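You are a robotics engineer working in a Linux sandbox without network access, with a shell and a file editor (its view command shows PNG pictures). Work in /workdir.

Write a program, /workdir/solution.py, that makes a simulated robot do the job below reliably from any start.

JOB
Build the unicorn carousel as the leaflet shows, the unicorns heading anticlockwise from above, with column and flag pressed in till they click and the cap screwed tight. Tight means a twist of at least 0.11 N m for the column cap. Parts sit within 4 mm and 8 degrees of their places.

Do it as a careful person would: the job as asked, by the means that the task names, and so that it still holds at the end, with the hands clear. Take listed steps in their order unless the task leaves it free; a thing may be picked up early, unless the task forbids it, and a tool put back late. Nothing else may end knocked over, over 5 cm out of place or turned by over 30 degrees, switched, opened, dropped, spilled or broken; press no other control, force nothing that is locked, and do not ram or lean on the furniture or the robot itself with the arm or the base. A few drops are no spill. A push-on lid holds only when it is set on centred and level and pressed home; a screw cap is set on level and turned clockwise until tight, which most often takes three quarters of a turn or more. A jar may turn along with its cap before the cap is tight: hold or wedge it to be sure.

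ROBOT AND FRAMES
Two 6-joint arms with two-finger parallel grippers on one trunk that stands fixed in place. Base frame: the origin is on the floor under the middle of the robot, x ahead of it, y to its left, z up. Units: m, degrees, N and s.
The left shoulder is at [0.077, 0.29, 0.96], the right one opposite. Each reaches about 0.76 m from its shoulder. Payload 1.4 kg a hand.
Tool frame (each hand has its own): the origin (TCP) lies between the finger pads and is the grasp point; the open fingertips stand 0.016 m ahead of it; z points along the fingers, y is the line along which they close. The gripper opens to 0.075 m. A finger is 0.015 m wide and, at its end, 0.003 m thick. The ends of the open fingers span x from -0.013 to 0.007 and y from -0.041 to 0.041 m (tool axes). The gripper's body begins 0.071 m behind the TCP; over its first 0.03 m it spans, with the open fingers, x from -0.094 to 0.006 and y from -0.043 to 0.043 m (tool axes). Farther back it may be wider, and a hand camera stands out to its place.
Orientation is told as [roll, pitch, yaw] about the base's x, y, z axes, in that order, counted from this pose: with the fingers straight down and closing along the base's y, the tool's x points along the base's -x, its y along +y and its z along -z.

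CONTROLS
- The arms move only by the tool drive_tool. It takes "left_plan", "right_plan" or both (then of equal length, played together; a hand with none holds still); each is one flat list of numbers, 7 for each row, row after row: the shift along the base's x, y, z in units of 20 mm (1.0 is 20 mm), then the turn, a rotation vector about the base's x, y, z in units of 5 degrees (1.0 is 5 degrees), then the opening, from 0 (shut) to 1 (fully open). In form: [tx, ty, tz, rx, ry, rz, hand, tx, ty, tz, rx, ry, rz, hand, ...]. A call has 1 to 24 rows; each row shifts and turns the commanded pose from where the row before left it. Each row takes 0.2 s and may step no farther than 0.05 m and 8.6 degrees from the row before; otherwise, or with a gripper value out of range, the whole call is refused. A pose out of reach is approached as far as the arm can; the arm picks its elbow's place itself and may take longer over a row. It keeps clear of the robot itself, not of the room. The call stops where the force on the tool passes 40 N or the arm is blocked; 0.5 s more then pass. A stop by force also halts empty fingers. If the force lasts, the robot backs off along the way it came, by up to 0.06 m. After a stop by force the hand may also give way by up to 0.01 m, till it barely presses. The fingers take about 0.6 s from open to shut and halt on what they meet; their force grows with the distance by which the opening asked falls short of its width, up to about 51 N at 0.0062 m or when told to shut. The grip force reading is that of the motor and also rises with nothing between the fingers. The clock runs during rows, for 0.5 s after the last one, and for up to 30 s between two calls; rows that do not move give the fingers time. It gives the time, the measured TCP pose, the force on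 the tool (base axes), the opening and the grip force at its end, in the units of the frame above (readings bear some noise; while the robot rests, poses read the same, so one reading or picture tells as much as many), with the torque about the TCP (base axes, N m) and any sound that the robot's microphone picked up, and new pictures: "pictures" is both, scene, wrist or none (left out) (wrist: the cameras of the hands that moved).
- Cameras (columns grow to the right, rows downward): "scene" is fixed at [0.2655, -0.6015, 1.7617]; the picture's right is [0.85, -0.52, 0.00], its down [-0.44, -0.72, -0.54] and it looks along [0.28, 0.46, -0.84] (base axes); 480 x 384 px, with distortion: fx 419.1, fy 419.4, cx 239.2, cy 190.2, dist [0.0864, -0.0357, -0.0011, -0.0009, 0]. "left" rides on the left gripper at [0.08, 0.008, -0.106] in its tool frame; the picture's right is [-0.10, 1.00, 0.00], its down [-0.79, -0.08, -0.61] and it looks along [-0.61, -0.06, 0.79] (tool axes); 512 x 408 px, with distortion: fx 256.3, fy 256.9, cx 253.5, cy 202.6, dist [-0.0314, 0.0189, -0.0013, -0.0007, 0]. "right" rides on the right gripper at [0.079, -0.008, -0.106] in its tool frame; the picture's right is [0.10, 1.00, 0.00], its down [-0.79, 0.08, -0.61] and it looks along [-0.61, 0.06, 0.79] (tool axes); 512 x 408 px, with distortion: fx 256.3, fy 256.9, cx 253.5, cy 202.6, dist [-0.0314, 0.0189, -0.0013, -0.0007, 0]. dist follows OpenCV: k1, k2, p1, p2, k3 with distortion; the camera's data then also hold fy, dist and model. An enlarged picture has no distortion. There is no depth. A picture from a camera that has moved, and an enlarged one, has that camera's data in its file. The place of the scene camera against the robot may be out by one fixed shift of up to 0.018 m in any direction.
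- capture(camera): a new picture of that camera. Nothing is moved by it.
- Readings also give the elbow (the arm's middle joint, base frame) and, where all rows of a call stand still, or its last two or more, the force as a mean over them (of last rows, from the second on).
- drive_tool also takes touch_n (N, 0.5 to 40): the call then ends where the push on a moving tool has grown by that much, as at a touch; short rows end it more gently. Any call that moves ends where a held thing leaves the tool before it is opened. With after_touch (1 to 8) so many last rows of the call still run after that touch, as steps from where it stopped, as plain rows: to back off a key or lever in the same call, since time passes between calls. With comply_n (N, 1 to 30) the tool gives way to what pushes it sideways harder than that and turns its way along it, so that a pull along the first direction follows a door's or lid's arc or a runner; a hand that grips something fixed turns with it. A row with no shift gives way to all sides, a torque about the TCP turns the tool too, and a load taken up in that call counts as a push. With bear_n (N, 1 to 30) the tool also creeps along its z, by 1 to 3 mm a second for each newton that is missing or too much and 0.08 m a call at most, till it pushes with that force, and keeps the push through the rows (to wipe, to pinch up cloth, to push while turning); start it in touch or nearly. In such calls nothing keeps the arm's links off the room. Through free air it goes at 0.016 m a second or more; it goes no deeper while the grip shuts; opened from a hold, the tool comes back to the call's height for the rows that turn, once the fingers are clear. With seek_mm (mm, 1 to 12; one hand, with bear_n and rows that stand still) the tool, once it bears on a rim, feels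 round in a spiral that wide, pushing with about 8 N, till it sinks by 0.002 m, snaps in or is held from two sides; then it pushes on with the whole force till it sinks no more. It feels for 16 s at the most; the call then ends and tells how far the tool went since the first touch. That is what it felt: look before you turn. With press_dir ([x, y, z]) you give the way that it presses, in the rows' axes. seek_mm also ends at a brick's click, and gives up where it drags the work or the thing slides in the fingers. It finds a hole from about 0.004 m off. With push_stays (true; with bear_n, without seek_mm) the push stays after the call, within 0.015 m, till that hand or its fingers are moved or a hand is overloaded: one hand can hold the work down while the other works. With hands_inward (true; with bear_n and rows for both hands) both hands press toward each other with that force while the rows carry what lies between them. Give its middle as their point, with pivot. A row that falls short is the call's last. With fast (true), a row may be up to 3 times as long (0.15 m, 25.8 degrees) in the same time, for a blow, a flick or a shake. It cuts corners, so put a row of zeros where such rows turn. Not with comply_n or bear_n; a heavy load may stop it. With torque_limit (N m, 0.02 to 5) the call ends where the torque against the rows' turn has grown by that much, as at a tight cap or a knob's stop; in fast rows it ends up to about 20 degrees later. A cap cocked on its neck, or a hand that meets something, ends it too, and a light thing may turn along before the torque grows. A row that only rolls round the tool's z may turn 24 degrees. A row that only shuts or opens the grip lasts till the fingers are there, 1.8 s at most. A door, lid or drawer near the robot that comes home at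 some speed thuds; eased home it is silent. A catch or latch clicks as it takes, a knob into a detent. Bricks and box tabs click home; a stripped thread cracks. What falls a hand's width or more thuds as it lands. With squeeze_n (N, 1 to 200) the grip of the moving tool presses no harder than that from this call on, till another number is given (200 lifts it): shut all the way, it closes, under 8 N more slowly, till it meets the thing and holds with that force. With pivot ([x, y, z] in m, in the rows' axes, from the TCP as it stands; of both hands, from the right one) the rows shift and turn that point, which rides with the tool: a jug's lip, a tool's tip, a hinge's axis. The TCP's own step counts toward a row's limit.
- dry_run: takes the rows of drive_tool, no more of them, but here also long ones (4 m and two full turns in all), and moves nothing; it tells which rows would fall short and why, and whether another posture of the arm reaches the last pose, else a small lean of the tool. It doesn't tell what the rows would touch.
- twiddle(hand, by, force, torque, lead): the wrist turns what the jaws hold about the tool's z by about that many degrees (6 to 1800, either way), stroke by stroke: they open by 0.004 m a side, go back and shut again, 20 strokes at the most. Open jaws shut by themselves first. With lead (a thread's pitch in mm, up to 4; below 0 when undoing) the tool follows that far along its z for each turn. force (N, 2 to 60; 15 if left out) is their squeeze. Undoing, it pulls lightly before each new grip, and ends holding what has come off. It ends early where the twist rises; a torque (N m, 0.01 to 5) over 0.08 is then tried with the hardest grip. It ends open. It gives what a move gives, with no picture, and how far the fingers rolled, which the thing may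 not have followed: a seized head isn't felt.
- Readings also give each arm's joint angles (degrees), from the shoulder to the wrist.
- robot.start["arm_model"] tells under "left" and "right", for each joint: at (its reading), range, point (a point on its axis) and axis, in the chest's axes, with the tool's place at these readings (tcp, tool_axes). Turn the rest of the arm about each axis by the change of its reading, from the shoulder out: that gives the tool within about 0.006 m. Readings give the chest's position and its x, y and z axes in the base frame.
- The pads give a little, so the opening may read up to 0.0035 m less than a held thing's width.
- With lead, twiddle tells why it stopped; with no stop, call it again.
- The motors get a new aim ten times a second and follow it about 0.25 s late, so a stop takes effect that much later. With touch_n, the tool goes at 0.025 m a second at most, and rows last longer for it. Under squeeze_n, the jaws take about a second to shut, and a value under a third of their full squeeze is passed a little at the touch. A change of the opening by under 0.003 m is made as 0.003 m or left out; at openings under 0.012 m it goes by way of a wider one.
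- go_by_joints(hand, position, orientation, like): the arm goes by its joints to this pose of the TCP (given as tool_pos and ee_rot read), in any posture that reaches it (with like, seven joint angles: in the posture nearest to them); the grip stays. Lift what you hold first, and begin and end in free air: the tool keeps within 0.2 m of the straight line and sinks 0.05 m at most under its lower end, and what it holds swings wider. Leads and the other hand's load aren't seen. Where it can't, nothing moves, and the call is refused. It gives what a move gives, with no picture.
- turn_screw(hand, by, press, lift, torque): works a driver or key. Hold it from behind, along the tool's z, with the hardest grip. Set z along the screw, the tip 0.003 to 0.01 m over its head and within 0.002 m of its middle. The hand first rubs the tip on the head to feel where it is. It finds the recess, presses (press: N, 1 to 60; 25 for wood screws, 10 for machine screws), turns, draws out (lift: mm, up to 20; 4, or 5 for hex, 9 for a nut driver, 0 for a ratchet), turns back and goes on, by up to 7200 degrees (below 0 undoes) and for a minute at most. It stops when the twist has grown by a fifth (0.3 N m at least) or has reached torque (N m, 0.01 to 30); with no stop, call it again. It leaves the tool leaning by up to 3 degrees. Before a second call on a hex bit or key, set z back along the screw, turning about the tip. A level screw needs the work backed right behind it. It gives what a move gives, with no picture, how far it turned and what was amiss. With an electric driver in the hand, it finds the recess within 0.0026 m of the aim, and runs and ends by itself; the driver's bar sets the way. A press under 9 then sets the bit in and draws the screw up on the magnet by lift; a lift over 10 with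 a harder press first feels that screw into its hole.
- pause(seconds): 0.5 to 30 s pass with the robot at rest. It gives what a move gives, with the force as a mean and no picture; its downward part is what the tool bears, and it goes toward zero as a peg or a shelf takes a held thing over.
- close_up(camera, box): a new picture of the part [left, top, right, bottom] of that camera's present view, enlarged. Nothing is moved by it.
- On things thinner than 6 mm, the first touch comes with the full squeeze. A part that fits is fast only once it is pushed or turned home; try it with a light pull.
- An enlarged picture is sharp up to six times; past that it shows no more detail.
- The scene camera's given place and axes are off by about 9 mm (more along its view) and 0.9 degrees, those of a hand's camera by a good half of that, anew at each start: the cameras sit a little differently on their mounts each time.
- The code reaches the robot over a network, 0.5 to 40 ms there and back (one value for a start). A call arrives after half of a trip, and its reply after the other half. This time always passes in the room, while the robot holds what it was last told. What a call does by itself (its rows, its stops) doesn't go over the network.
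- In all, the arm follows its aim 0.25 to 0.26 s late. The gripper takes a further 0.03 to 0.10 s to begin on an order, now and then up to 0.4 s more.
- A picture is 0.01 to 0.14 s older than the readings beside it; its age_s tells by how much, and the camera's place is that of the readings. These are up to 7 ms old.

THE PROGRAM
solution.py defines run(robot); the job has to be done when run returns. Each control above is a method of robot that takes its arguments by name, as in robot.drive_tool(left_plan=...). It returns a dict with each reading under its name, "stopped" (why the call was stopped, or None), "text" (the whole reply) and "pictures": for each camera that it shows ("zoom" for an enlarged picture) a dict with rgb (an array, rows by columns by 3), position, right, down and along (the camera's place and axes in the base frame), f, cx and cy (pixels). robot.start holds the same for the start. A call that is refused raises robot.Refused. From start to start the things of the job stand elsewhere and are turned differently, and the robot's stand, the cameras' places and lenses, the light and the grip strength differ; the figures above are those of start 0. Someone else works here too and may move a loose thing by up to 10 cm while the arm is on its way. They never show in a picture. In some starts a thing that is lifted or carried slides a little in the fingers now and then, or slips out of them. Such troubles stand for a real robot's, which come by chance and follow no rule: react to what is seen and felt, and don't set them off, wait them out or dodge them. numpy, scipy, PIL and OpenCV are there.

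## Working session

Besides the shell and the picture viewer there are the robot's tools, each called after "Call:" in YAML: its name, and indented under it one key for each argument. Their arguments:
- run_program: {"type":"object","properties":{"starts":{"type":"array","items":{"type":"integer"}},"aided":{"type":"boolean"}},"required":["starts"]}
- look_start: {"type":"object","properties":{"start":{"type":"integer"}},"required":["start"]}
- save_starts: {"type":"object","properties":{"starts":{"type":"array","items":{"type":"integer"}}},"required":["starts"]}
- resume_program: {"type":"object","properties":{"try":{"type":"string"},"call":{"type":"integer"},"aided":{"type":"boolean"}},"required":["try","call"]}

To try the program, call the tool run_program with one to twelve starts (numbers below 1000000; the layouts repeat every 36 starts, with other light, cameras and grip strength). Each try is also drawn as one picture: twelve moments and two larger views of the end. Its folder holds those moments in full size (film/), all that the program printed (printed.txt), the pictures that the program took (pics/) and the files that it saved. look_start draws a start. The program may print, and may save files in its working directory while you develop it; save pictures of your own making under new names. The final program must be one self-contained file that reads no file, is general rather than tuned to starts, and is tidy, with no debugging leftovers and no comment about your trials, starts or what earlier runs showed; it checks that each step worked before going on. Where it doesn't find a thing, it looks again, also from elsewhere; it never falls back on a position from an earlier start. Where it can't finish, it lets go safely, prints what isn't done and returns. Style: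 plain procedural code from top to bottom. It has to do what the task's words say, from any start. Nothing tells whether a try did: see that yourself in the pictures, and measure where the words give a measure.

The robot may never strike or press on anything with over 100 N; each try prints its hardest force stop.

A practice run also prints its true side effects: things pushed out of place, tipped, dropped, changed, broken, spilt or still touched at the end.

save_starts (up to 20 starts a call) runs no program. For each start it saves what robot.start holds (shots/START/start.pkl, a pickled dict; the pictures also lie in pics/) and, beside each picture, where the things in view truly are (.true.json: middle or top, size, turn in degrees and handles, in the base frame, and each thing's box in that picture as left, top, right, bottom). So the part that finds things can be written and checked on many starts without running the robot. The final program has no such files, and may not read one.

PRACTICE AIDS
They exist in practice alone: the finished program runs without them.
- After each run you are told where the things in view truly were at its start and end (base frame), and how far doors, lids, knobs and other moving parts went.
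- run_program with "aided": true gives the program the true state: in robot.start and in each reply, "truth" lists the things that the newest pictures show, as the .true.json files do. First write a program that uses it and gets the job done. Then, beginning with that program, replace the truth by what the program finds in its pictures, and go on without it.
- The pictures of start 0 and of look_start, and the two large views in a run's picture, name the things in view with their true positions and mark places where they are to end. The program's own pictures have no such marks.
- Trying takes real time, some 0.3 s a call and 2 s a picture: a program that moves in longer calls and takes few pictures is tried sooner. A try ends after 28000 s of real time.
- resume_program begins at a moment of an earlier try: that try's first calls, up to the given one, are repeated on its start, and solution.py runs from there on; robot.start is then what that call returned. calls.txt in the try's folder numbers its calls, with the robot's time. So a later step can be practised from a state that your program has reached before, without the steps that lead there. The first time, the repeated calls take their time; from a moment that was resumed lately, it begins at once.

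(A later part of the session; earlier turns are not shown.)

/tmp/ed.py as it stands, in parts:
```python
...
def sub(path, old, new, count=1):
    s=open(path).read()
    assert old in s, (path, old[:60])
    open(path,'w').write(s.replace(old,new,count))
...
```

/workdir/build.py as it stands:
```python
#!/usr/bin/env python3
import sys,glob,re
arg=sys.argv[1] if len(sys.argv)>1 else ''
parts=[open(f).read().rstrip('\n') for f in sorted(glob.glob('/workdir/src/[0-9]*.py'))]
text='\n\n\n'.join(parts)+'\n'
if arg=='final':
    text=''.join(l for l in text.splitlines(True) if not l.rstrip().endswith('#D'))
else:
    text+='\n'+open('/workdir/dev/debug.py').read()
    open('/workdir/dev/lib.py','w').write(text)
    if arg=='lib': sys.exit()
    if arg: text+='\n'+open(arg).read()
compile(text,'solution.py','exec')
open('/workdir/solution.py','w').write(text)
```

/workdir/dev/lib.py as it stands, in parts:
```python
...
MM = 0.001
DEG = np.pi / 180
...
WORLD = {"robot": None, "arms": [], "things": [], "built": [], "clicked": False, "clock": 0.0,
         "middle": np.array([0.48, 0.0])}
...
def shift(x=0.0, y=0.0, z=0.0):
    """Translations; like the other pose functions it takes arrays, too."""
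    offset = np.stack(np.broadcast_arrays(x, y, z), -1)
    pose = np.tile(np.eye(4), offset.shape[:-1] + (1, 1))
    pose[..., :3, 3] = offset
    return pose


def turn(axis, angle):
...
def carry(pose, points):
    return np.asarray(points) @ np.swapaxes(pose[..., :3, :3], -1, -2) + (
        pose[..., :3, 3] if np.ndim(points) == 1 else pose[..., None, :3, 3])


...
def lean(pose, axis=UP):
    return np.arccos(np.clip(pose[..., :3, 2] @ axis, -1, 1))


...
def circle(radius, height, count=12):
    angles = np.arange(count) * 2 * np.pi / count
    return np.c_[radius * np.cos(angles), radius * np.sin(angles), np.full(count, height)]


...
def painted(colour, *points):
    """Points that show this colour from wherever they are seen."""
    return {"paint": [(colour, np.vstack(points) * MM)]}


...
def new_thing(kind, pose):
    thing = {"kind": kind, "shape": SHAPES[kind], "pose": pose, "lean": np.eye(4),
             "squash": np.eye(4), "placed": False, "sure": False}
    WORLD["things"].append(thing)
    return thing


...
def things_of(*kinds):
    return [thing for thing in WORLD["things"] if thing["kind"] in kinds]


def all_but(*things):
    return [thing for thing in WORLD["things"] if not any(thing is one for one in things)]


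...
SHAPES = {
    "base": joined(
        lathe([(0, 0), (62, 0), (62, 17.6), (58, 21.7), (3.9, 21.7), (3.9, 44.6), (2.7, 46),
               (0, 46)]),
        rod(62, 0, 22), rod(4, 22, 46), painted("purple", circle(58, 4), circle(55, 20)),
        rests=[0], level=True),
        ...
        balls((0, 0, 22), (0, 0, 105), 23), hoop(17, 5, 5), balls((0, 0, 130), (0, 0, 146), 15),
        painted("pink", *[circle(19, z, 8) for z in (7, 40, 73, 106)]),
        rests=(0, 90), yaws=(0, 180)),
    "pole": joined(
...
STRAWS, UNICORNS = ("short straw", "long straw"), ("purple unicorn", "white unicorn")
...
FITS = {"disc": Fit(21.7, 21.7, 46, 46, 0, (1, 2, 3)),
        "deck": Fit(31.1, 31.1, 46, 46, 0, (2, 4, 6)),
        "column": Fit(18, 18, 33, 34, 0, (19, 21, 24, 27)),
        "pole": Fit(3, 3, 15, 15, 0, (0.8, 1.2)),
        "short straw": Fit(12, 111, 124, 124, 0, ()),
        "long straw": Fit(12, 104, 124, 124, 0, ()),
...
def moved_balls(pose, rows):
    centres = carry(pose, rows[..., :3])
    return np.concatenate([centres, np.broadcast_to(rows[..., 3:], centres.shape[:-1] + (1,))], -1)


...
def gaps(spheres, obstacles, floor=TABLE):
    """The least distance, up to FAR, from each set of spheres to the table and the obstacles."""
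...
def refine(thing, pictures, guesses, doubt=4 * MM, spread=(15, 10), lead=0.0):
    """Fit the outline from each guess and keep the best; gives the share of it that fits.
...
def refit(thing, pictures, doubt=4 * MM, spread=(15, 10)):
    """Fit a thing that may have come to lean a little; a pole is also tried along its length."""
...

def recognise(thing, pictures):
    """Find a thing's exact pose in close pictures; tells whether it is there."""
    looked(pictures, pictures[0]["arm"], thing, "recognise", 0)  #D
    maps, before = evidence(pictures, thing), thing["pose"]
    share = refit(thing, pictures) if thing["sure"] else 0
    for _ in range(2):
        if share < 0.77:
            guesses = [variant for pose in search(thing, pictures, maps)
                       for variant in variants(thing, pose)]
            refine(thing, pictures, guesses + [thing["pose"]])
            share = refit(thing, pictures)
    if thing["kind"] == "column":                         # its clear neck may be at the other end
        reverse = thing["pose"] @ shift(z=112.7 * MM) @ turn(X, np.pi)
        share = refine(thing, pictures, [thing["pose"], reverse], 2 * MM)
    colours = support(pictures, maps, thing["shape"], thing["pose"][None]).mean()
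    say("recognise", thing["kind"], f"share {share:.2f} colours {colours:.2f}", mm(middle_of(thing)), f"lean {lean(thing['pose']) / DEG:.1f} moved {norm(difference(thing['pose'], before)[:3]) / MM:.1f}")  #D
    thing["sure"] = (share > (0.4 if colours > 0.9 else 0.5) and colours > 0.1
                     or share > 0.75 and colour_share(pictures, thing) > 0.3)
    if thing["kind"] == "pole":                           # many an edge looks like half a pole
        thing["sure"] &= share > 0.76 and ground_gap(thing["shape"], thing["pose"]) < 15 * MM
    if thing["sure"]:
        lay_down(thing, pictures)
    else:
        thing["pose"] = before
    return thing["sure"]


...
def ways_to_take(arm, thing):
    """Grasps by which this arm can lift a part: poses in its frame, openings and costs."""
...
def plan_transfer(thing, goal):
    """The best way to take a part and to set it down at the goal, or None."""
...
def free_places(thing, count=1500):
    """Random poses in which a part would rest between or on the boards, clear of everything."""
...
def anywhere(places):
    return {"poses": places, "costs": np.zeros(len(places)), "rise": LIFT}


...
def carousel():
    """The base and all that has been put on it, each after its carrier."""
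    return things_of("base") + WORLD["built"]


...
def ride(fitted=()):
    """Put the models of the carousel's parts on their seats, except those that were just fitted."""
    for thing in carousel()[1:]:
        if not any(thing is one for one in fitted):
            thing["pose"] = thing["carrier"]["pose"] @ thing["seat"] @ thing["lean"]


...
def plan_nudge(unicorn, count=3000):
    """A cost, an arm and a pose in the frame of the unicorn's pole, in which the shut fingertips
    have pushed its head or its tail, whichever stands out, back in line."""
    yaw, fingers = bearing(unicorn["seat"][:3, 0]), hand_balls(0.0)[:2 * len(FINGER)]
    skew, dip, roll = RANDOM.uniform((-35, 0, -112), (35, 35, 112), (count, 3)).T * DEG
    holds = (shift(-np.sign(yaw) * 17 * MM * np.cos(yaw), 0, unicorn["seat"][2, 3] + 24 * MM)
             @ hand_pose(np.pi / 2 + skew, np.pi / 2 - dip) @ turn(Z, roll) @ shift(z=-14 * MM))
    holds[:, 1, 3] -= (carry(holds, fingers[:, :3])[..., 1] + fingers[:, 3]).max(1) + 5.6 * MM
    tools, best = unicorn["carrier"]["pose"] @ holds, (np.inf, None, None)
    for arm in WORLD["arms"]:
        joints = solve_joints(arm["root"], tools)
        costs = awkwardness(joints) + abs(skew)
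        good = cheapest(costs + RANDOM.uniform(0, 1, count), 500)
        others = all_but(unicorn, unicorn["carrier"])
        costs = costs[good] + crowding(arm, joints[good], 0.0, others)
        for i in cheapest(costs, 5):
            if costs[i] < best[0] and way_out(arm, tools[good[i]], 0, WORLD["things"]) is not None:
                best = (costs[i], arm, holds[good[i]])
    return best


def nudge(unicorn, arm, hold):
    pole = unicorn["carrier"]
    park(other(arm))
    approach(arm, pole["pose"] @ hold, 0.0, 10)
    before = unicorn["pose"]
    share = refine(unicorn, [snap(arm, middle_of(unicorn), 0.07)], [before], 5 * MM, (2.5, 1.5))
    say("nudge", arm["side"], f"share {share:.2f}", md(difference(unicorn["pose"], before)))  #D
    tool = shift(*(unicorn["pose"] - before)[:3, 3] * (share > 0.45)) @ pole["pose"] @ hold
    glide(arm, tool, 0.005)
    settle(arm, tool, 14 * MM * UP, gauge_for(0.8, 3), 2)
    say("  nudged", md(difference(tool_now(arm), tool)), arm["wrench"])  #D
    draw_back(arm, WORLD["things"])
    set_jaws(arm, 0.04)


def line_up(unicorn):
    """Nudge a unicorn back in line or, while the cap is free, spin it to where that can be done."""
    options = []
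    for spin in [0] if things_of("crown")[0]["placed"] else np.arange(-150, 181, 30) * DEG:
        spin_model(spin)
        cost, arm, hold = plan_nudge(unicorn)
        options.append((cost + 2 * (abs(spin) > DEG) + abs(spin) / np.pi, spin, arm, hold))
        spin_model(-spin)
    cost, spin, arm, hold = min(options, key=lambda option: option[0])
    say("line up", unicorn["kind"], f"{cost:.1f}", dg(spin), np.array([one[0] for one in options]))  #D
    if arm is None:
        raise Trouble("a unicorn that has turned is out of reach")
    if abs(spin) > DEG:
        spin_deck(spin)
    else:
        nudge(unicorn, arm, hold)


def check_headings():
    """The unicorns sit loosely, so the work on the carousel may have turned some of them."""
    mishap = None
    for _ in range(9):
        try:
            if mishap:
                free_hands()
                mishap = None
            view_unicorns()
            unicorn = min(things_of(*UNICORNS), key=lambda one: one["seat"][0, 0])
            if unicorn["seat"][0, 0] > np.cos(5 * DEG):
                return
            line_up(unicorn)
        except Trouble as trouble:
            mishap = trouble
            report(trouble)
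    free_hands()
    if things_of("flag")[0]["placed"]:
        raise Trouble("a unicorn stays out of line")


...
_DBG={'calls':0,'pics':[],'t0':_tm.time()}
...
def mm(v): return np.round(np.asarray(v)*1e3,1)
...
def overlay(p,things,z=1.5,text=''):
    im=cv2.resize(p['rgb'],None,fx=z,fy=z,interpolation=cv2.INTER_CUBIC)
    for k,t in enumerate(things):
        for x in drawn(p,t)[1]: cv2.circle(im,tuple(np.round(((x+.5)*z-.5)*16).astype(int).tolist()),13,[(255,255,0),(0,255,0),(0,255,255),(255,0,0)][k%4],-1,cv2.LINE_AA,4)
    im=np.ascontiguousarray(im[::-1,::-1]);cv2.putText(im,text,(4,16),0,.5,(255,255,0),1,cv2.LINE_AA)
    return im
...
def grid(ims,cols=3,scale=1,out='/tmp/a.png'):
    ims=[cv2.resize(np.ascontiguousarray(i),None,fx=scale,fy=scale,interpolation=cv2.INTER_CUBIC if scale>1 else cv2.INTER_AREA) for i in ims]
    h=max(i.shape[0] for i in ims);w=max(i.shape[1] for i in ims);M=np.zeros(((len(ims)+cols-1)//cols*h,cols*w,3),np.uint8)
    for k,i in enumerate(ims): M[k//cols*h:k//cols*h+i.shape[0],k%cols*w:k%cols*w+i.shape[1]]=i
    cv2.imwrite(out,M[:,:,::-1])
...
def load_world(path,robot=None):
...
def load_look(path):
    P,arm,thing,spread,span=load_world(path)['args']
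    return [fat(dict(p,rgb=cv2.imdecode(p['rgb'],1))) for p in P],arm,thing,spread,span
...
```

View /tmp/a.png

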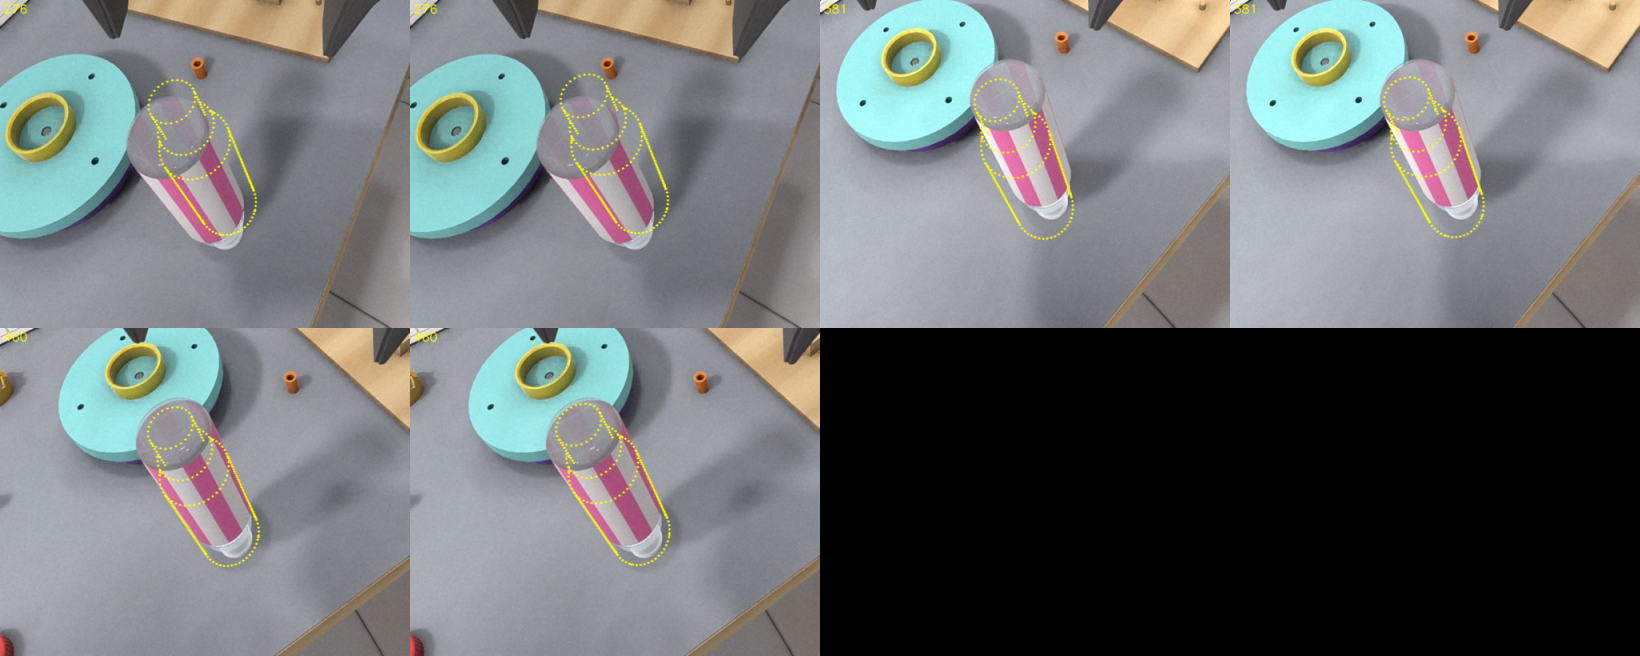

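```bash
cd /workdir; python3 - <<'E'
import sys
sys.path.insert(0,'/workdir/dev')
from ed import sub, func
sub('src/45_parts.py','''        painted("pink", *[circle(19, z, 8) for z in (7, 40, 73, 106)]),
        rests=(0, 90), yaws=(0, 180)),''','''        painted("pink", *[circle(19, z, 8) for z in (7, 40, 73, 106)]),
        rests=(0, 90, 180), yaws=(0, 180)),''')
sub('src/70_search.py','''    if thing["kind"] == "column":                         # its clear neck may be at the other end
''','''    if thing["kind"] == "column" and abs(thing["pose"][2, 2]) < 0.5:   # the clear neck hardly shows
''')
E
./build.py lib; cat > dev/u10.py <<'E'
from lib import *
import lib, glob
from lib import _DBG
_DBG['draw']=0;_DBG['looks']=0
lib.say=print
for n in (276,288,381,460,107,246,476):
    P,arm,thing,spread,span=load_look(f'/workdir/runs/079_start35/looks/{n:04d}.pkl')
    print(n,recognise(thing,P))
for f in sorted(glob.glob('/workdir/runs/0[67]*/s01.pkl')):
    load_world(f)
    base=things_of('base')[0]['pose']
    out=[]
    for t in WORLD['things']:
        if t['kind'] in ('column','canopy','cap','crown','flag',*STRAWS):
            s=moved_balls(t['pose'],t['shape']['balls'])
            g=gaps(s,[{'shape':SHAPES['deck'],'pose':base@shift(z=FITS['deck'].seated*MM)}],0)
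            if g<0.02: out.append(f"{t['kind']} {g/MM:.0f} lean {lean(t['pose'])/DEG:.0f}")
    print(f.split('/')[-2],out)
E
./py u10.py; sed -n '/^def search/,/^def variants/p' src/70_search.py
```

```text
recognise column share 0.82 colours 0.05 [357.8 -89.8 821.1] lean 179.9 moved 160.5
gap 1.6
276 True
recognise column share 0.80 colours 0.10 [356.8 -89.5 821.2] lean 180.0 moved 147.6
gap 1.7
288 True
recognise column share 0.84 colours 0.00 [357.1 -89.7 821. ] lean 180.0 moved 160.6
gap 1.5
381 True
recognise column share 0.85 colours 0.14 [357.2 -89.7 821.5] lean 180.0 moved 159.2
gap 1.9
460 True
recognise column share 0.78 colours 0.47 [629.3  13.3 761.5] lean 90.8 moved 21.3
gap -0.8
107 True
recognise column share 0.90 colours 0.47 [608.5 -10.  763.6] lean 89.2 moved 107.5
gap 0.5
246 True
recognise column share 0.84 colours 0.45 [366.3 -75.4 762. ] lean 90.9 moved 21.4
gap -0.4
476 True
063_start1 []
063_start2 ['column 20 lean 90']
063_start5 []
063_start6 ['column -1 lean 91']
064_start6 ['column -1 lean 91']
064_start7 ['column -2 lean 91']
064_start8 []
064_start9 []
065_start4 []
065_start7 ['column -2 lean 91']
065_start8 []
067_start10 []
067_start12 []
067_start13 []
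067_start14 []
067_start15 []
068_start12 []
068_start13 []
068_start16 []
068_start17 []
068_start18 []
069_start11 []
069_start15 []
069_start18 []
069_start19 ['column -15 lean 90']
069_start2 ['column 18 lean 91']
069_start4 []
070_start11 []
070_start18 []
071_start38 ['column 19 lean 91']
071_start46 []
071_start47 []
071_start50 []
071_start51 []
071_start54 []
072_start38 ['column 19 lean 91']
072_start40 []
072_start45 []
072_start46 []
072_start51 []
072_start54 []
073_start39 ['long straw 20 lean 0']
073_start42 ['column -0 lean 91']
073_start48 []
073_start49 []
073_start53 []
073_start54 []
074_start20 ['column -0 lean 91']
074_start21 ['column 9 lean 95']
074_start22 []
074_start23 ['crown 13 lean 0']
074_start24 []
077_start25 []
078_start26 ['column -2 lean 96']
078_start27 []
078_start28 []
078_start29 []
078_start30 []
078_start31 []
079_start32 ['column -4 lean 91']
079_start33 []
079_start34 []
079_start35 ['column -4 lean 91']
079_start66 []
079_start67 []
def search(thing, pictures, maps):
    """The poses, one for each way of lying, that fit the colours best; the best comes first."""
    shape, found = thing["shape"], []
    height = TABLE + min(shape["middle"][2], 0.02)
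    seeds = np.vstack([on_level(picture, np.argwhere(images[0] > 0.2)[:, ::-1] - 1, height)
                       for picture, images in zip(pictures, maps)])
    low, high = WORLD["middle"] + shape.get("area", ((-0.3, -0.7), (0.45, 0.7)))
    seeds = seeds[((seeds[:, :2] > low) & (seeds[:, :2] < high)).all(1)]
    if not len(seeds):
        return []
    _, first = np.unique(np.round(seeds / (shape["radius"] / 8)), axis=0, return_index=True)
    free = np.array([1, 1, 0, 1, 0, 0] if shape.get("level") else [1] * 6)
    tilt = min(0.12, 0.004 / shape["radius"])
    spread = np.r_[[0.3 * shape["radius"]] * 2, 4 * MM, 0.7, tilt, tilt]
    for rest in shape.get("lies", shape["rests"]):
        rows = RANDOM.normal(0, spread * [1, 1, 1, 10, 0.5, 0.5], (3000, 6)) * free
        rows[:, :2] += seeds[RANDOM.choice(first, 3000), :2]
        for step in 0.72 ** np.arange(9):
            rows[:, :2] = rows[:, :2].clip(low, high)
            poses = resting(shape, rest, rows)
            scores = support(pictures, maps, shape, poses).clip(-0.4).sum(1)
            scores -= 0.05 * norm(rows[:, [2, 4, 5]] / [0.01, 0.2, 0.2], axis=1) ** 2
            best = np.argsort(-scores)[:int(60 * step) + 5]
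            steps = RANDOM.normal(0, step * spread, (400, 6)) * RANDOM.integers(0, 2, (400, 6))
            rows = np.r_[rows[best], rows[RANDOM.choice(best, 400)] + steps * free]
        found.append((scores[best[0]], poses[best[0]]))
    thing["scores"] = sorted([score for score, _ in found])[::-1]  #D
    return [pose for _, pose in sorted(found, key=lambda pair: -pair[0])]


def variants(thing, pose):
```

```bash
cd /workdir; cat > dev/u10.py <<'E'
from lib import *
import lib, glob
from lib import _DBG
_DBG['draw']=0;_DBG['looks']=0
lib.say=print
ims=[]
for n in (107,246,252):
    P,arm,thing,spread,span=load_look(f'/workdir/runs/079_start35/looks/{n:04d}.pkl')
    print(n,recognise(thing,P) if n!=252 else refit(thing,P,5*MM,(2.5,3)))
    ims+=[overlay(p,[thing],1,str(n)) for p in P]
grid(ims,3,1)
lib.say=lambda *a:None
for r in '063_start6 065_start7 069_start19 073_start42 074_start20 074_start21 078_start26 079_start32 079_start35 072_start38'.split():
    load_world(f'/workdir/runs/{r}/s01.pkl')
    thing=things_of('column')[0]
    base=things_of('base')[0]['pose']
    finished = new_thing("carousel", base)
    cost = min(ways_to_take(arm, thing)[2].min(initial=np.inf) for arm in WORLD["arms"])
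    WORLD["things"] = all_but(finished)
    g=gaps(moved_balls(thing["pose"], thing["shape"]["balls"]), [finished], 0)
    places = free_places(thing)
    places=places[norm(places[:, :2, 3] - base[:2, 3], axis=1) > 0.24]
    plan=plan_transfer(thing,anywhere(places))
    print(r,f'cost {cost:.1f} gap {g/MM:.0f}',len(places),plan and (plan['arm']['side'],round(plan['cost'],1),mm(carry(plan['target'],thing['shape']['middle'])-base[:3,3]),round(lean(plan['target'])/DEG)))
E
./py u10.py
```

```text
recognise column share 0.79 colours 0.49 [629.3  13.3 761.5] lean 90.8 moved 21.3
gap -1.2
107 True
recognise column share 0.87 colours 0.45 [608.4 -10.8 762.8] lean 90.7 moved 107.0
gap 0.5
246 True
252 0.6909090909090909
063_start6 cost 0.9 gap -10 86 ('right', np.float64(0.4), array([  45. , -348.7,   89. ]), 0)
065_start7 cost 0.4 gap -11 15 ('left', np.float64(3.0), array([-24.6, 253.9,  89. ]), 0)
069_start19 cost inf gap -22 53 None
073_start42 cost inf gap -9 74 ('right', np.float64(0.3), array([  83.9, -359.3,   89. ]), 0)
074_start20 cost 3.5 gap -7 59 None
074_start21 cost inf gap 3 40 ('left', np.float64(1.1), array([ 21.1, 298.7,  89. ]), 0)
078_start26 cost 2.9 gap -15 50 ('right', np.float64(0.6), array([  67.8, -260.2,   89. ]), 0)
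079_start32 cost 2.0 gap -14 15 None
079_start35 cost inf gap -9 7 None
072_start38 cost 2.0 gap 13 47 None
```

View /tmp/a.png

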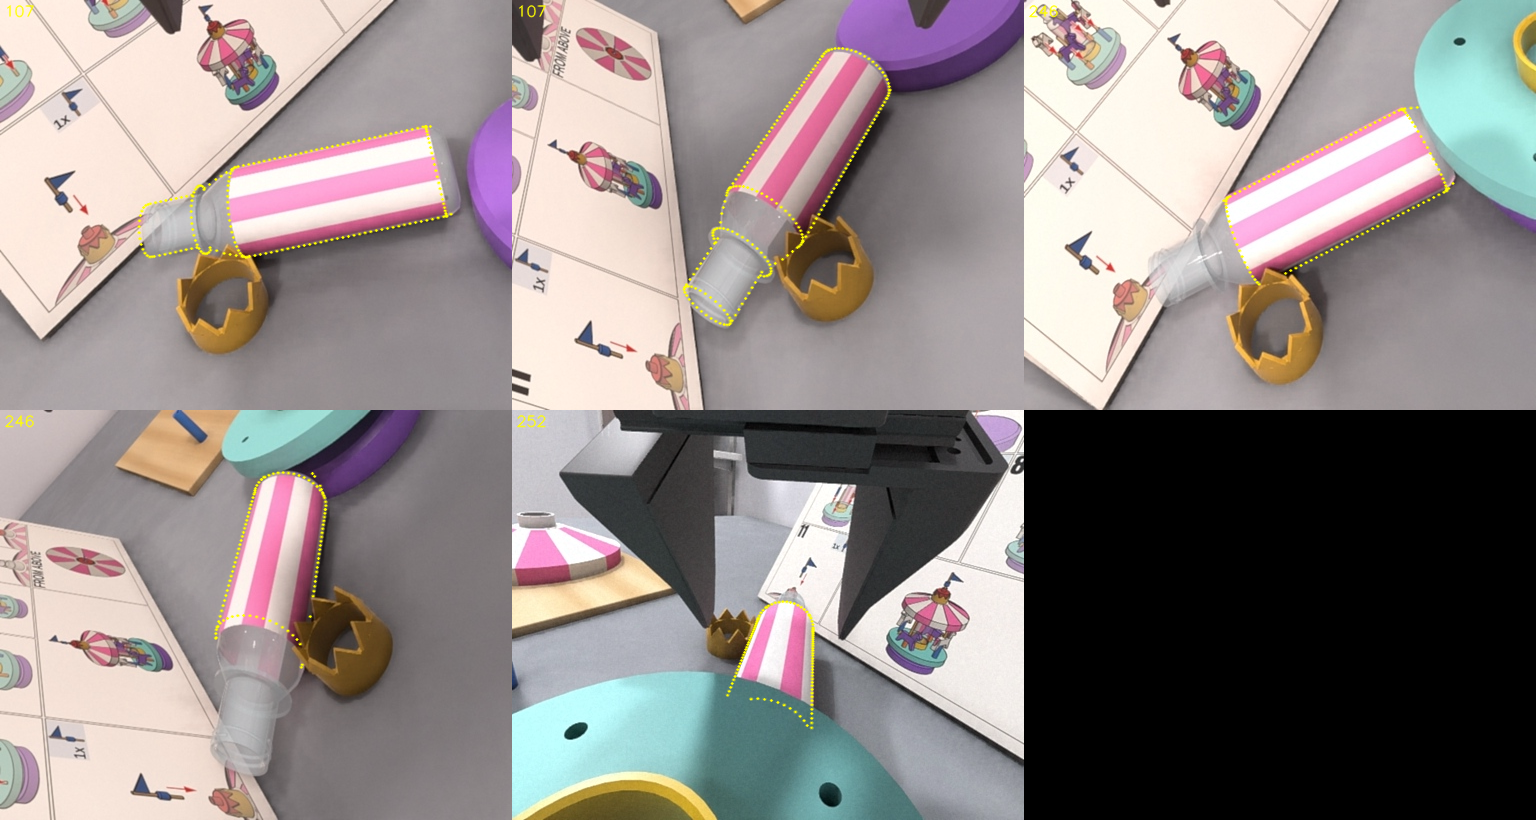

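```bash
cd /workdir; python3 - <<'E'
import sys
sys.path.insert(0,'/workdir/dev')
from ed import sub, func
sub('src/70_search.py','''    if thing["kind"] == "column" and abs(thing["pose"][2, 2]) < 0.5:   # the clear neck hardly shows
        reverse = thing["pose"] @ shift(z=112.7 * MM) @ turn(X, np.pi)
        share = refine(thing, pictures, [thing["pose"], reverse], 2 * MM)
''','''    if thing["kind"] == "column" and abs(thing["pose"][2, 2]) < 0.5:
        share = find_neck(thing, pictures)
''')
sub('src/70_search.py','''def recognise(thing, pictures):''','''def find_neck(column, pictures):
    """Fit a lying column with its clear neck at either end, though not inside the carousel."""
    poses = column["pose"] @ np.array([np.eye(4), shift(z=112.7 * MM) @ turn(X, np.pi)])
    free = gaps(moved_balls(poses, column["shape"]["balls"]), carousel(), 0)
    return refine(column, pictures, poses[free > min(free.max(), 0) - 12 * MM], 2 * MM)


def recognise(thing, pictures):''')
sub('src/87_headings.py','''    holds[:, 1, 3] -= (carry(holds, fingers[:, :3])[..., 1] + fingers[:, 3]).max(1) + 5.6 * MM
''','''    holds[:, 1, 3] -= (carry(holds, fingers[:, :3])[..., 1] + fingers[:, 3]).max(1) + 5.6 * MM
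    holds[:, 1, 3] -= unicorn.get("spare", 0)
''')
sub('src/87_headings.py','''    """Nudge a unicorn back in line or, while the cap is free, spin it to where that can be done."""
    options = []
''','''    """Nudge a unicorn back in line or, while the cap is free, spin it to where that can be done.

    After a nudge that went too far, the next one stops shorter.
    """
    options, aside = [], unicorn["seat"][1, 0]
    beyond = -aside * unicorn.pop("nudged from", 0) * 17 * MM
    unicorn["spare"] = np.clip(unicorn.get("spare", 0) + 0.6 * beyond, 0, 6 * MM)
''')
sub('src/87_headings.py','''        nudge(unicorn, arm, hold)
''','''        nudge(unicorn, arm, hold)
        unicorn["nudged from"] = np.sign(aside)
''')
sub('src/87_headings.py','np.cos(5 * DEG)','np.cos(6 * DEG)')
E
./build.py lib; cat > dev/u10.py <<'E'
from lib import *
import lib, glob, os
from lib import _DBG
_DBG['draw']=0;_DBG['looks']=0
lib.say=print
for n in (107,246,276,476):
    P,arm,thing,spread,span=load_look(f'/workdir/runs/079_start35/looks/{n:04d}.pkl')
    print(n,recognise(thing,P))
import re
for r in sorted(glob.glob('/workdir/runs/07[489]_*')):
    for l in open(r+'/log.txt'):
        if 'recognise column' in l and 'start35' not in r:
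            n=int(re.match(r'\[(\d+)',l)[1]); f=f'{r}/looks/{n:04d}.pkl'
            if os.path.exists(f):
                print(os.path.basename(r),'was',l.strip()[10:120]); P,arm,thing,spread,span=load_look(f); recognise(thing,P)
E
time ./py u10.py | grep -v "^gap" | cut -c1-130; grep -E "recognise flag|shove|room flag" runs/079_start34/log.txt | cut -c1-110
```

```text
recognise column share 0.79 colours 0.49 [629.3  13.3 761.5] lean 90.8 moved 21.3
107 True
recognise column share 0.74 colours 0.43 [641.9  19.  760.8] lean 89.6 moved 8.8
246 True
recognise column share 0.83 colours 0.04 [357.8 -89.8 821.2] lean 179.9 moved 160.6
276 True
recognise column share 0.80 colours 0.43 [366.4 -75.5 762.4] lean 90.9 moved 21.2
476 True
074_start20 was recognise column share 0.82 colours 0.41 [260.6 -33.3 761.8] lean 90.6 moved 113.1
recognise column share 0.83 colours 0.42 [260.6 -33.4 762. ] lean 90.6 moved 113.1
074_start20 was recognise column share 0.80 colours 0.49 [260.  -33.6 761.8] lean 90.5 moved 1.0
recognise column share 0.81 colours 0.49 [260.  -33.6 761.8] lean 90.5 moved 1.0
074_start21 was recognise column share 0.78 colours 0.55 [450.9 -52.  763.9] lean 95.2 moved 114.1
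recognise column share 0.79 colours 0.56 [450.6 -52.1 764.6] lean 95.4 moved 114.4
074_start22 was recognise column share 0.76 colours 0.47 [600.7 124.9 762.7] lean 90.5 moved 108.1
recognise column share 0.74 colours 0.48 [600.7 124.8 762.6] lean 90.5 moved 108.2
074_start23 was recognise column share 0.87 colours 0.53 [467.4 -72.5 763.9] lean 90.8 moved 114.9
recognise column share 0.88 colours 0.55 [467.4 -72.5 764. ] lean 90.8 moved 114.9
074_start24 was recognise column share 0.78 colours 0.40 [ 629.1 -399.3  763.1] lean 90.9 moved 18.6
recognise column share 0.74 colours 0.40 [ 629.2 -399.4  762.7] lean 91.0 moved 19.0
074_start24 was recognise column share 0.75 colours 0.39 [ 519.1 -210.3  762.4] lean 91.1 moved 3.4
recognise column share 0.74 colours 0.40 [ 519.1 -210.4  762.4] lean 91.1 moved 3.4
074_start25 was recognise column share 0.81 colours 0.49 [647.5 -15.7 761.4] lean 91.1 moved 23.1
recognise column share 0.78 colours 0.39 [647.7 -15.6 761.3] lean 91.1 moved 23.0
078_start26 was recognise column share 0.79 colours 0.54 [ 353.1 -217.1  765.8] lean 95.6 moved 103.1
recognise column share 0.79 colours 0.55 [ 353.1 -217.1  765.8] lean 95.6 moved 103.1
078_start27 was recognise column share 0.65 colours 0.57 [404.7 -93.  764.3] lean 90.3 moved 4.1
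recognise column share 0.70 colours 0.59 [404.8 -93.1 763.7] lean 90.4 moved 4.5
078_start28 was recognise column share 0.86 colours 0.53 [ 281.1 -138.6  767.6] lean 87.5 moved 3.5
recognise column share 0.86 colours 0.57 [ 281.1 -138.6  767.8] lean 87.5 moved 3.5
078_start29 was recognise column share 0.81 colours 0.57 [ 266.3 -361.9  763.4] lean 90.7 moved 5.6
recognise column share 0.83 colours 0.56 [ 266.3 -361.9  763.4] lean 90.7 moved 5.6
078_start30 was ecognise column share 0.76 colours 0.23 [ 663.9 -223.3  769.8] lean 91.2 moved 113.9
recognise column share 0.77 colours 0.19 [ 663.9 -223.3  769.8] lean 91.2 moved 113.8
078_start31 was recognise column share 0.53 colours 0.39 [ 598.8 -168.1  769.9] lean 90.9 moved 107.3
recognise column share 0.53 colours 0.37 [ 597.2 -168.8  769.7] lean 90.9 moved 105.7
079_start32 was recognise column share 0.83 colours 0.43 [ 418.8 -204.5  762.3] lean 90.8 moved 9.6
recognise column share 0.84 colours 0.43 [ 418.8 -204.4  762.4] lean 90.7 moved 9.5
079_start33 was recognise column share 0.78 colours 0.51 [ 284.5 -108.6  763.5] lean 90.9 moved 116.4
recognise column share 0.75 colours 0.48 [ 284.6 -108.4  763.2] lean 91.0 moved 116.5
079_start34 was recognise column share 0.70 colours 0.30 [ 585.5 -169.4  770.5] lean 91.2 moved 12.3
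recognise column share 0.73 colours 0.26 [ 585.6 -169.4  770.6] lean 91.3 moved 12.0
079_start34 was  recognise column share 0.81 colours 0.50 [ 606.2 -203.4  771.7] lean 90.7 moved 14.0
recognise column share 0.75 colours 0.51 [ 606.2 -203.2  772.2] lean 91.5 moved 14.0
079_start34 was  recognise column share 0.68 colours 0.58 [ 606.8 -230.3  772.1] lean 90.9 moved 7.0
recognise column share 0.68 colours 0.46 [ 606.7 -230.3  772.2] lean 90.9 moved 7.0
079_start34 was  recognise column share 0.79 colours 0.23 [ 583.  -239.9  769.8] lean 90.9 moved 12.2
recognise column share 0.73 colours 0.27 [ 583.1 -240.2  769.8] lean 90.9 moved 11.9
079_start34 was  recognise column share 0.73 colours 0.51 [ 593.6 -277.3  772. ] lean 90.2 moved 7.9
recognise column share 0.70 colours 0.45 [ 593.4 -277.3  772.2] lean 90.3 moved 7.8
079_start66 was recognise column share 0.76 colours 0.35 [ 661.9 -222.   771. ] lean 91.0 moved 21.1
recognise column share 0.78 colours 0.33 [ 662.  -222.1  770.8] lean 91.1 moved 20.9
079_start67 was recognise column share 0.87 colours 0.30 [ 588.5 -172.9  769.9] lean 91.2 moved 2.7
recognise column share 0.87 colours 0.30 [ 588.4 -172.9  769.9] lean 91.2 moved 2.7
[131|335] recognise flag share 0.80 colours 0.95 [701.6 -34.8 744.7] lean 96.6 moved 2.4
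[150|384] shove left 8.3 [23.5 -9.5  9.2] [-66.4  13.7  -9. ] [ 0.68 -0.5  -0.53] [15. 24. 24.  0.  0.] [-7.83
[178|461] room flag inf
[178|461] shove right 14.4 [14.   4.8 14.4] [-63.  -11.3  -9. ] [ 0.69  0.36 -0.63] [15.  6.  3.  0.  0.] [ 26
[193|519] recognise flag share 0.78 colours 0.94 [702.5 -34.3 743.8] lean 90.1 moved 39.7
[193|519] shove right 15.1 [-0.4  3.6  6.3] [-65.5 -21.1  -6. ] [ 0.57  0.34 -0.74] [6. 0. 0. 0. 0.] [ 25.89  
[205|556] recognise flag share 0.77 colours 0.96 [701.8 -35.9 744.8] lean 96.8 moved 40.1
[205|556] shove right 15.3 [ 5.4  7.3 11.1] [-51.5 -14.7  -9. ] [ 0.62  0.34 -0.71] [12.  6.  3.  0.  0.] [ 26
[220|600] recognise flag share 0.77 colours 0.93 [702.1 -36.1 744.5] lean 96.7 moved 33.0
[220|600] shove right 16.6 [-1.5  4.2  5.8] [-48.  -13.7  -6. ] [ 0.54  0.43 -0.73] [6. 3. 0. 0. 0.] [ 24.09  
[233|642] recognise flag share 0.77 colours 0.95 [702.1 -35.6 744.6] lean 96.7 moved 30.6
[233|642] shove right 15.6 [ 9.3 10.2 11.3] [-47.1 -32.7  -9. ] [ 0.74  0.28 -0.61] [12.  6.  0.  0.  0.] [ 28
[248|688] recognise flag share 0.75 colours 0.95 [702.  -36.4 743.9] lean 90.2 moved 34.3
[252|698] recognise flag share 0.80 colours 0.86 [701.9 -36.7 743.5] lean 90.1 moved 0.7
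[252|698] room flag inf
[252|698] shove right 15.9 [4.7 5.7 9.6] [-47.3 -25.9  -9. ] [ 0.68  0.24 -0.69] [9. 3. 0. 0. 0.] [ 28.16  82.
[265|738] recognise flag share 0.78 colours 0.94 [701.9 -35.8 744.5] lean 96.7 moved 33.7
[265|738] shove right 14.8 [-0.4 10.9  5.6] [-54.3 -24.6  -6. ] [ 0.6   0.39 -0.7 ] [6. 3. 0. 0. 0.] [ 25.84  
[278|778] recognise flag share 0.81 colours 0.92 [699.1 -38.5 744.5] lean 96.7 moved 33.1
[278|778] shove right 14.7 [11.4  3.2 11.8] [-55.9 -22.6  -9. ] [ 0.65  0.33 -0.68] [12.  0.  0.  0.  0.] [ 25
[292|821] recognise flag share 0.82 colours 0.91 [699.  -39.2 744.4] lean 90.0 moved 36.8
[292|821] shove right 14.9 [4.  5.2 6.7] [-54.8 -28.3  -6. ] [ 0.74  0.21 -0.64] [6. 0. 0. 0. 0.] [ 28.87  79.
[308|873] recognise flag share 0.82 colours 0.93 [700.4 -40.7 743. ] lean 97.1 moved 37.6
[308|873] shove right 13.7 [-1.8  4.8  5. ] [-62.3 -28.1  -6. ] [ 0.67  0.3  -0.68] [6. 3. 0. 0. 0.] [ 27.11  
[322|916] recognise flag share 0.79 colours 0.93 [699.  -38.3 745.1] lean 96.8 moved 42.5
[409|1040] shove right 2.4 [-10.9  73.9 -16.4] [ 17.5 -65.2   0. ] [ 0.48 -0.24 -0.84] [ 0.  6. 36. 42. 45.] [
[1539|3128] shove right 12.8 [ 7.4  7.  11.3] [-58.1 -37.   -9. ] [ 0.48  0.63 -0.6 ] [12.  0.  0.  0.  0.] [ 
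[1554|3173] recognise flag share 0.79 colours 0.66 [699.9 -38.8 743.7] lean 90.0 moved 42.6
[1554|3173] shove right 12.6 [24.5  9.6  9.8] [-61.6 -21.6  -9. ] [ 0.47  0.69 -0.55] [ 9. 12.  0.  0.  0.] [ 
[1572|3240] recognise flag share 0.80 colours 0.84 [669.  -51.5 743.9] lean 96.6 moved 7.0
[1572|3240] shove right 7.0 [31.2 11.7  6.6] [-63.9 -16.5  -6. ] [ 0.45  0.64 -0.62] [ 6. 15.  3.  3.  0.] [ 1
[1589|3298] recognise flag share 0.85 colours 0.85 [640.1 -49.7 743.4] lean 89.9 moved 6.4
[1589|3298] shove right 4.9 [44.6 16.8  2.7] [-59.1 -24.4   0. ] [ 0.73  0.24 -0.64] [ 0.  6. 12.  0.  0.] [21
[1603|3344] recognise flag share 0.78 colours 0.94 [612.3 -70.5 744.5] lean 96.9 moved 13.4
[1603|3344] shove right 3.7 [45.3 -8.7  1.5] [-52.    6.9   0. ] [ 0.75  0.01 -0.67] [ 0.  6. 15.  3.  0.] [22
[1616|3384] recognise flag share 0.77 colours 0.98 [599.7 -46.4 744.6] lean 96.9 moved 13.8
[1630|3428] recognise flag share 0.77 colours 0.92 [600.1 -46.5 744.6] lean 96.9 moved 0.7
[1630|3428] shove right 3.7 [42.1  6.3 -0.7] [-65.6  -7.8   0. ] [ 0.47  0.62 -0.63] [ 0.  9. 12.  6.  0.] [ 1
[1646|3476] recognise flag share 0.86 colours 0.90 [557.7 -69.9 742.6] lean 89.6 moved 27.4
[1646|3476] shove right 2.8 [ 38.3 -11.    2.1] [-64.4  19.3   0. ] [ 0.66  0.05 -0.75] [ 0. 12.  6.  0.  0.] 
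[1657|3514] recognise flag share 0.84 colours 0.97 [546.  -36.8 743.5] lean 90.3 moved 35.1
[1657|3514] shove right 2.8 [0.8 4.3 0.1] [-31.2 -33.5   0. ] [ 0.45  0.25 -0.85] [ 0. 12. 12.  9.  0.] [ 34.5
[1668|3545] recognise flag share 0.84 colours 0.94 [541.8 -43.2 743.9] lean 96.8 moved 23.8
[1685|3586] recognise flag share 0.85 colours 0.95 [423.3  93.  743.5] lean 96.7 moved 1.9
real	0m33.837s
user	0m33.690s
sys	0m0.315s
```

```bash
cd /workdir; cat > dev/u10.py <<'E'
from lib import *
import lib
from lib import _DBG
_DBG['draw']=0;_DBG['looks']=0
lib.say=print
load_world('/workdir/runs/079_start67/s14.pkl')
WORLD['built']=WORLD.get('built') or []
u=things_of('purple unicorn')[1]
lib.nudge=lambda unicorn,arm,hold: print('nudge',mm(hold[:3,3]),'spare',mm(unicorn['spare']))
for yaw in (-7,25,-14,-9,12):
    u['seat']=shift(*u['seat'][:3,3])@turn(Z,yaw*DEG); ride(); line_up(u)
E
./py u10.py; ./build.py final && awk 'length>100' solution.py; python3 dev/unused.py; grep -nE 'say\(|_DBG|looked|WORLD\["reply"\]|#D|open\(|pickle|import ' solution.py; grep -niE '#.*(start [0-9]|trial|earlier run|\brun [0-9])' solution.py; wc -l solution.py; sed -n 1,40p solution.py; rm -rf dev/src_080; cp -r src dev/src_080; cp solution.py dev/final_080.py
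```

```text
line up purple unicorn 0.1 0.0 [0.07]
nudge [ 17.  -21.5  48.6] spare 0.0
line up purple unicorn 0.1 0.0 [0.07]
nudge [-15.3 -26.6  46.8] spare 4.3
line up purple unicorn 0.0 0.0 [0.04]
nudge [ 16.5 -28.3  46.8] spare 6.0
line up purple unicorn 0.1 0.0 [0.05]
nudge [ 16.8 -25.4  49.8] spare 4.4
line up purple unicorn 0.1 0.0 [0.08]
nudge [-16.6 -28.1  48.2] spare 6.0
unused ['_']
poor_sight undefined [] unused ['column']
8:import itertools
9:import re
10:from collections import namedtuple
12:import cv2
13:import numpy as np
14:from numpy.linalg import inv, norm
15:from scipy.optimize import least_squares
16:from scipy.spatial.transform import Rotation
3549 solution.py
"""Build the unicorn carousel with two soft arms and their hand cameras.

The arms are first calibrated on the carousel's base. Every part is found by its colour and then
located by fitting its outline. Grasps and paths are sampled and checked against a model of the
table. While one hand brings a part to its place the other one watches, so that each fit is
aimed from two views. Poses are 4 x 4 matrices in the base frame; the tables of shapes are in mm.
"""
import itertools
import re
from collections import namedtuple

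import cv2
import numpy as np
from numpy.linalg import inv, norm
from scipy.optimize import least_squares
from scipy.spatial.transform import Rotation

MM = 0.001
DEG = np.pi / 180
TABLE = 0.74
UP = np.array([0.0, 0.0, 1.0])
X, Y, Z = 0, 1, 2
RANDOM = np.random.default_rng(0)
WORLD = {"robot": None, "arms": [], "things": [], "built": [], "clicked": False, "clock": 0.0,
         "middle": np.array([0.48, 0.0])}


class Trouble(Exception):
    """A step did not work out; it may be tried again."""


class Stopped(Trouble):
    """The robot ended a move early."""


class NoWay(Trouble):
    """There is no clear way for an arm."""


def report(trouble):
```

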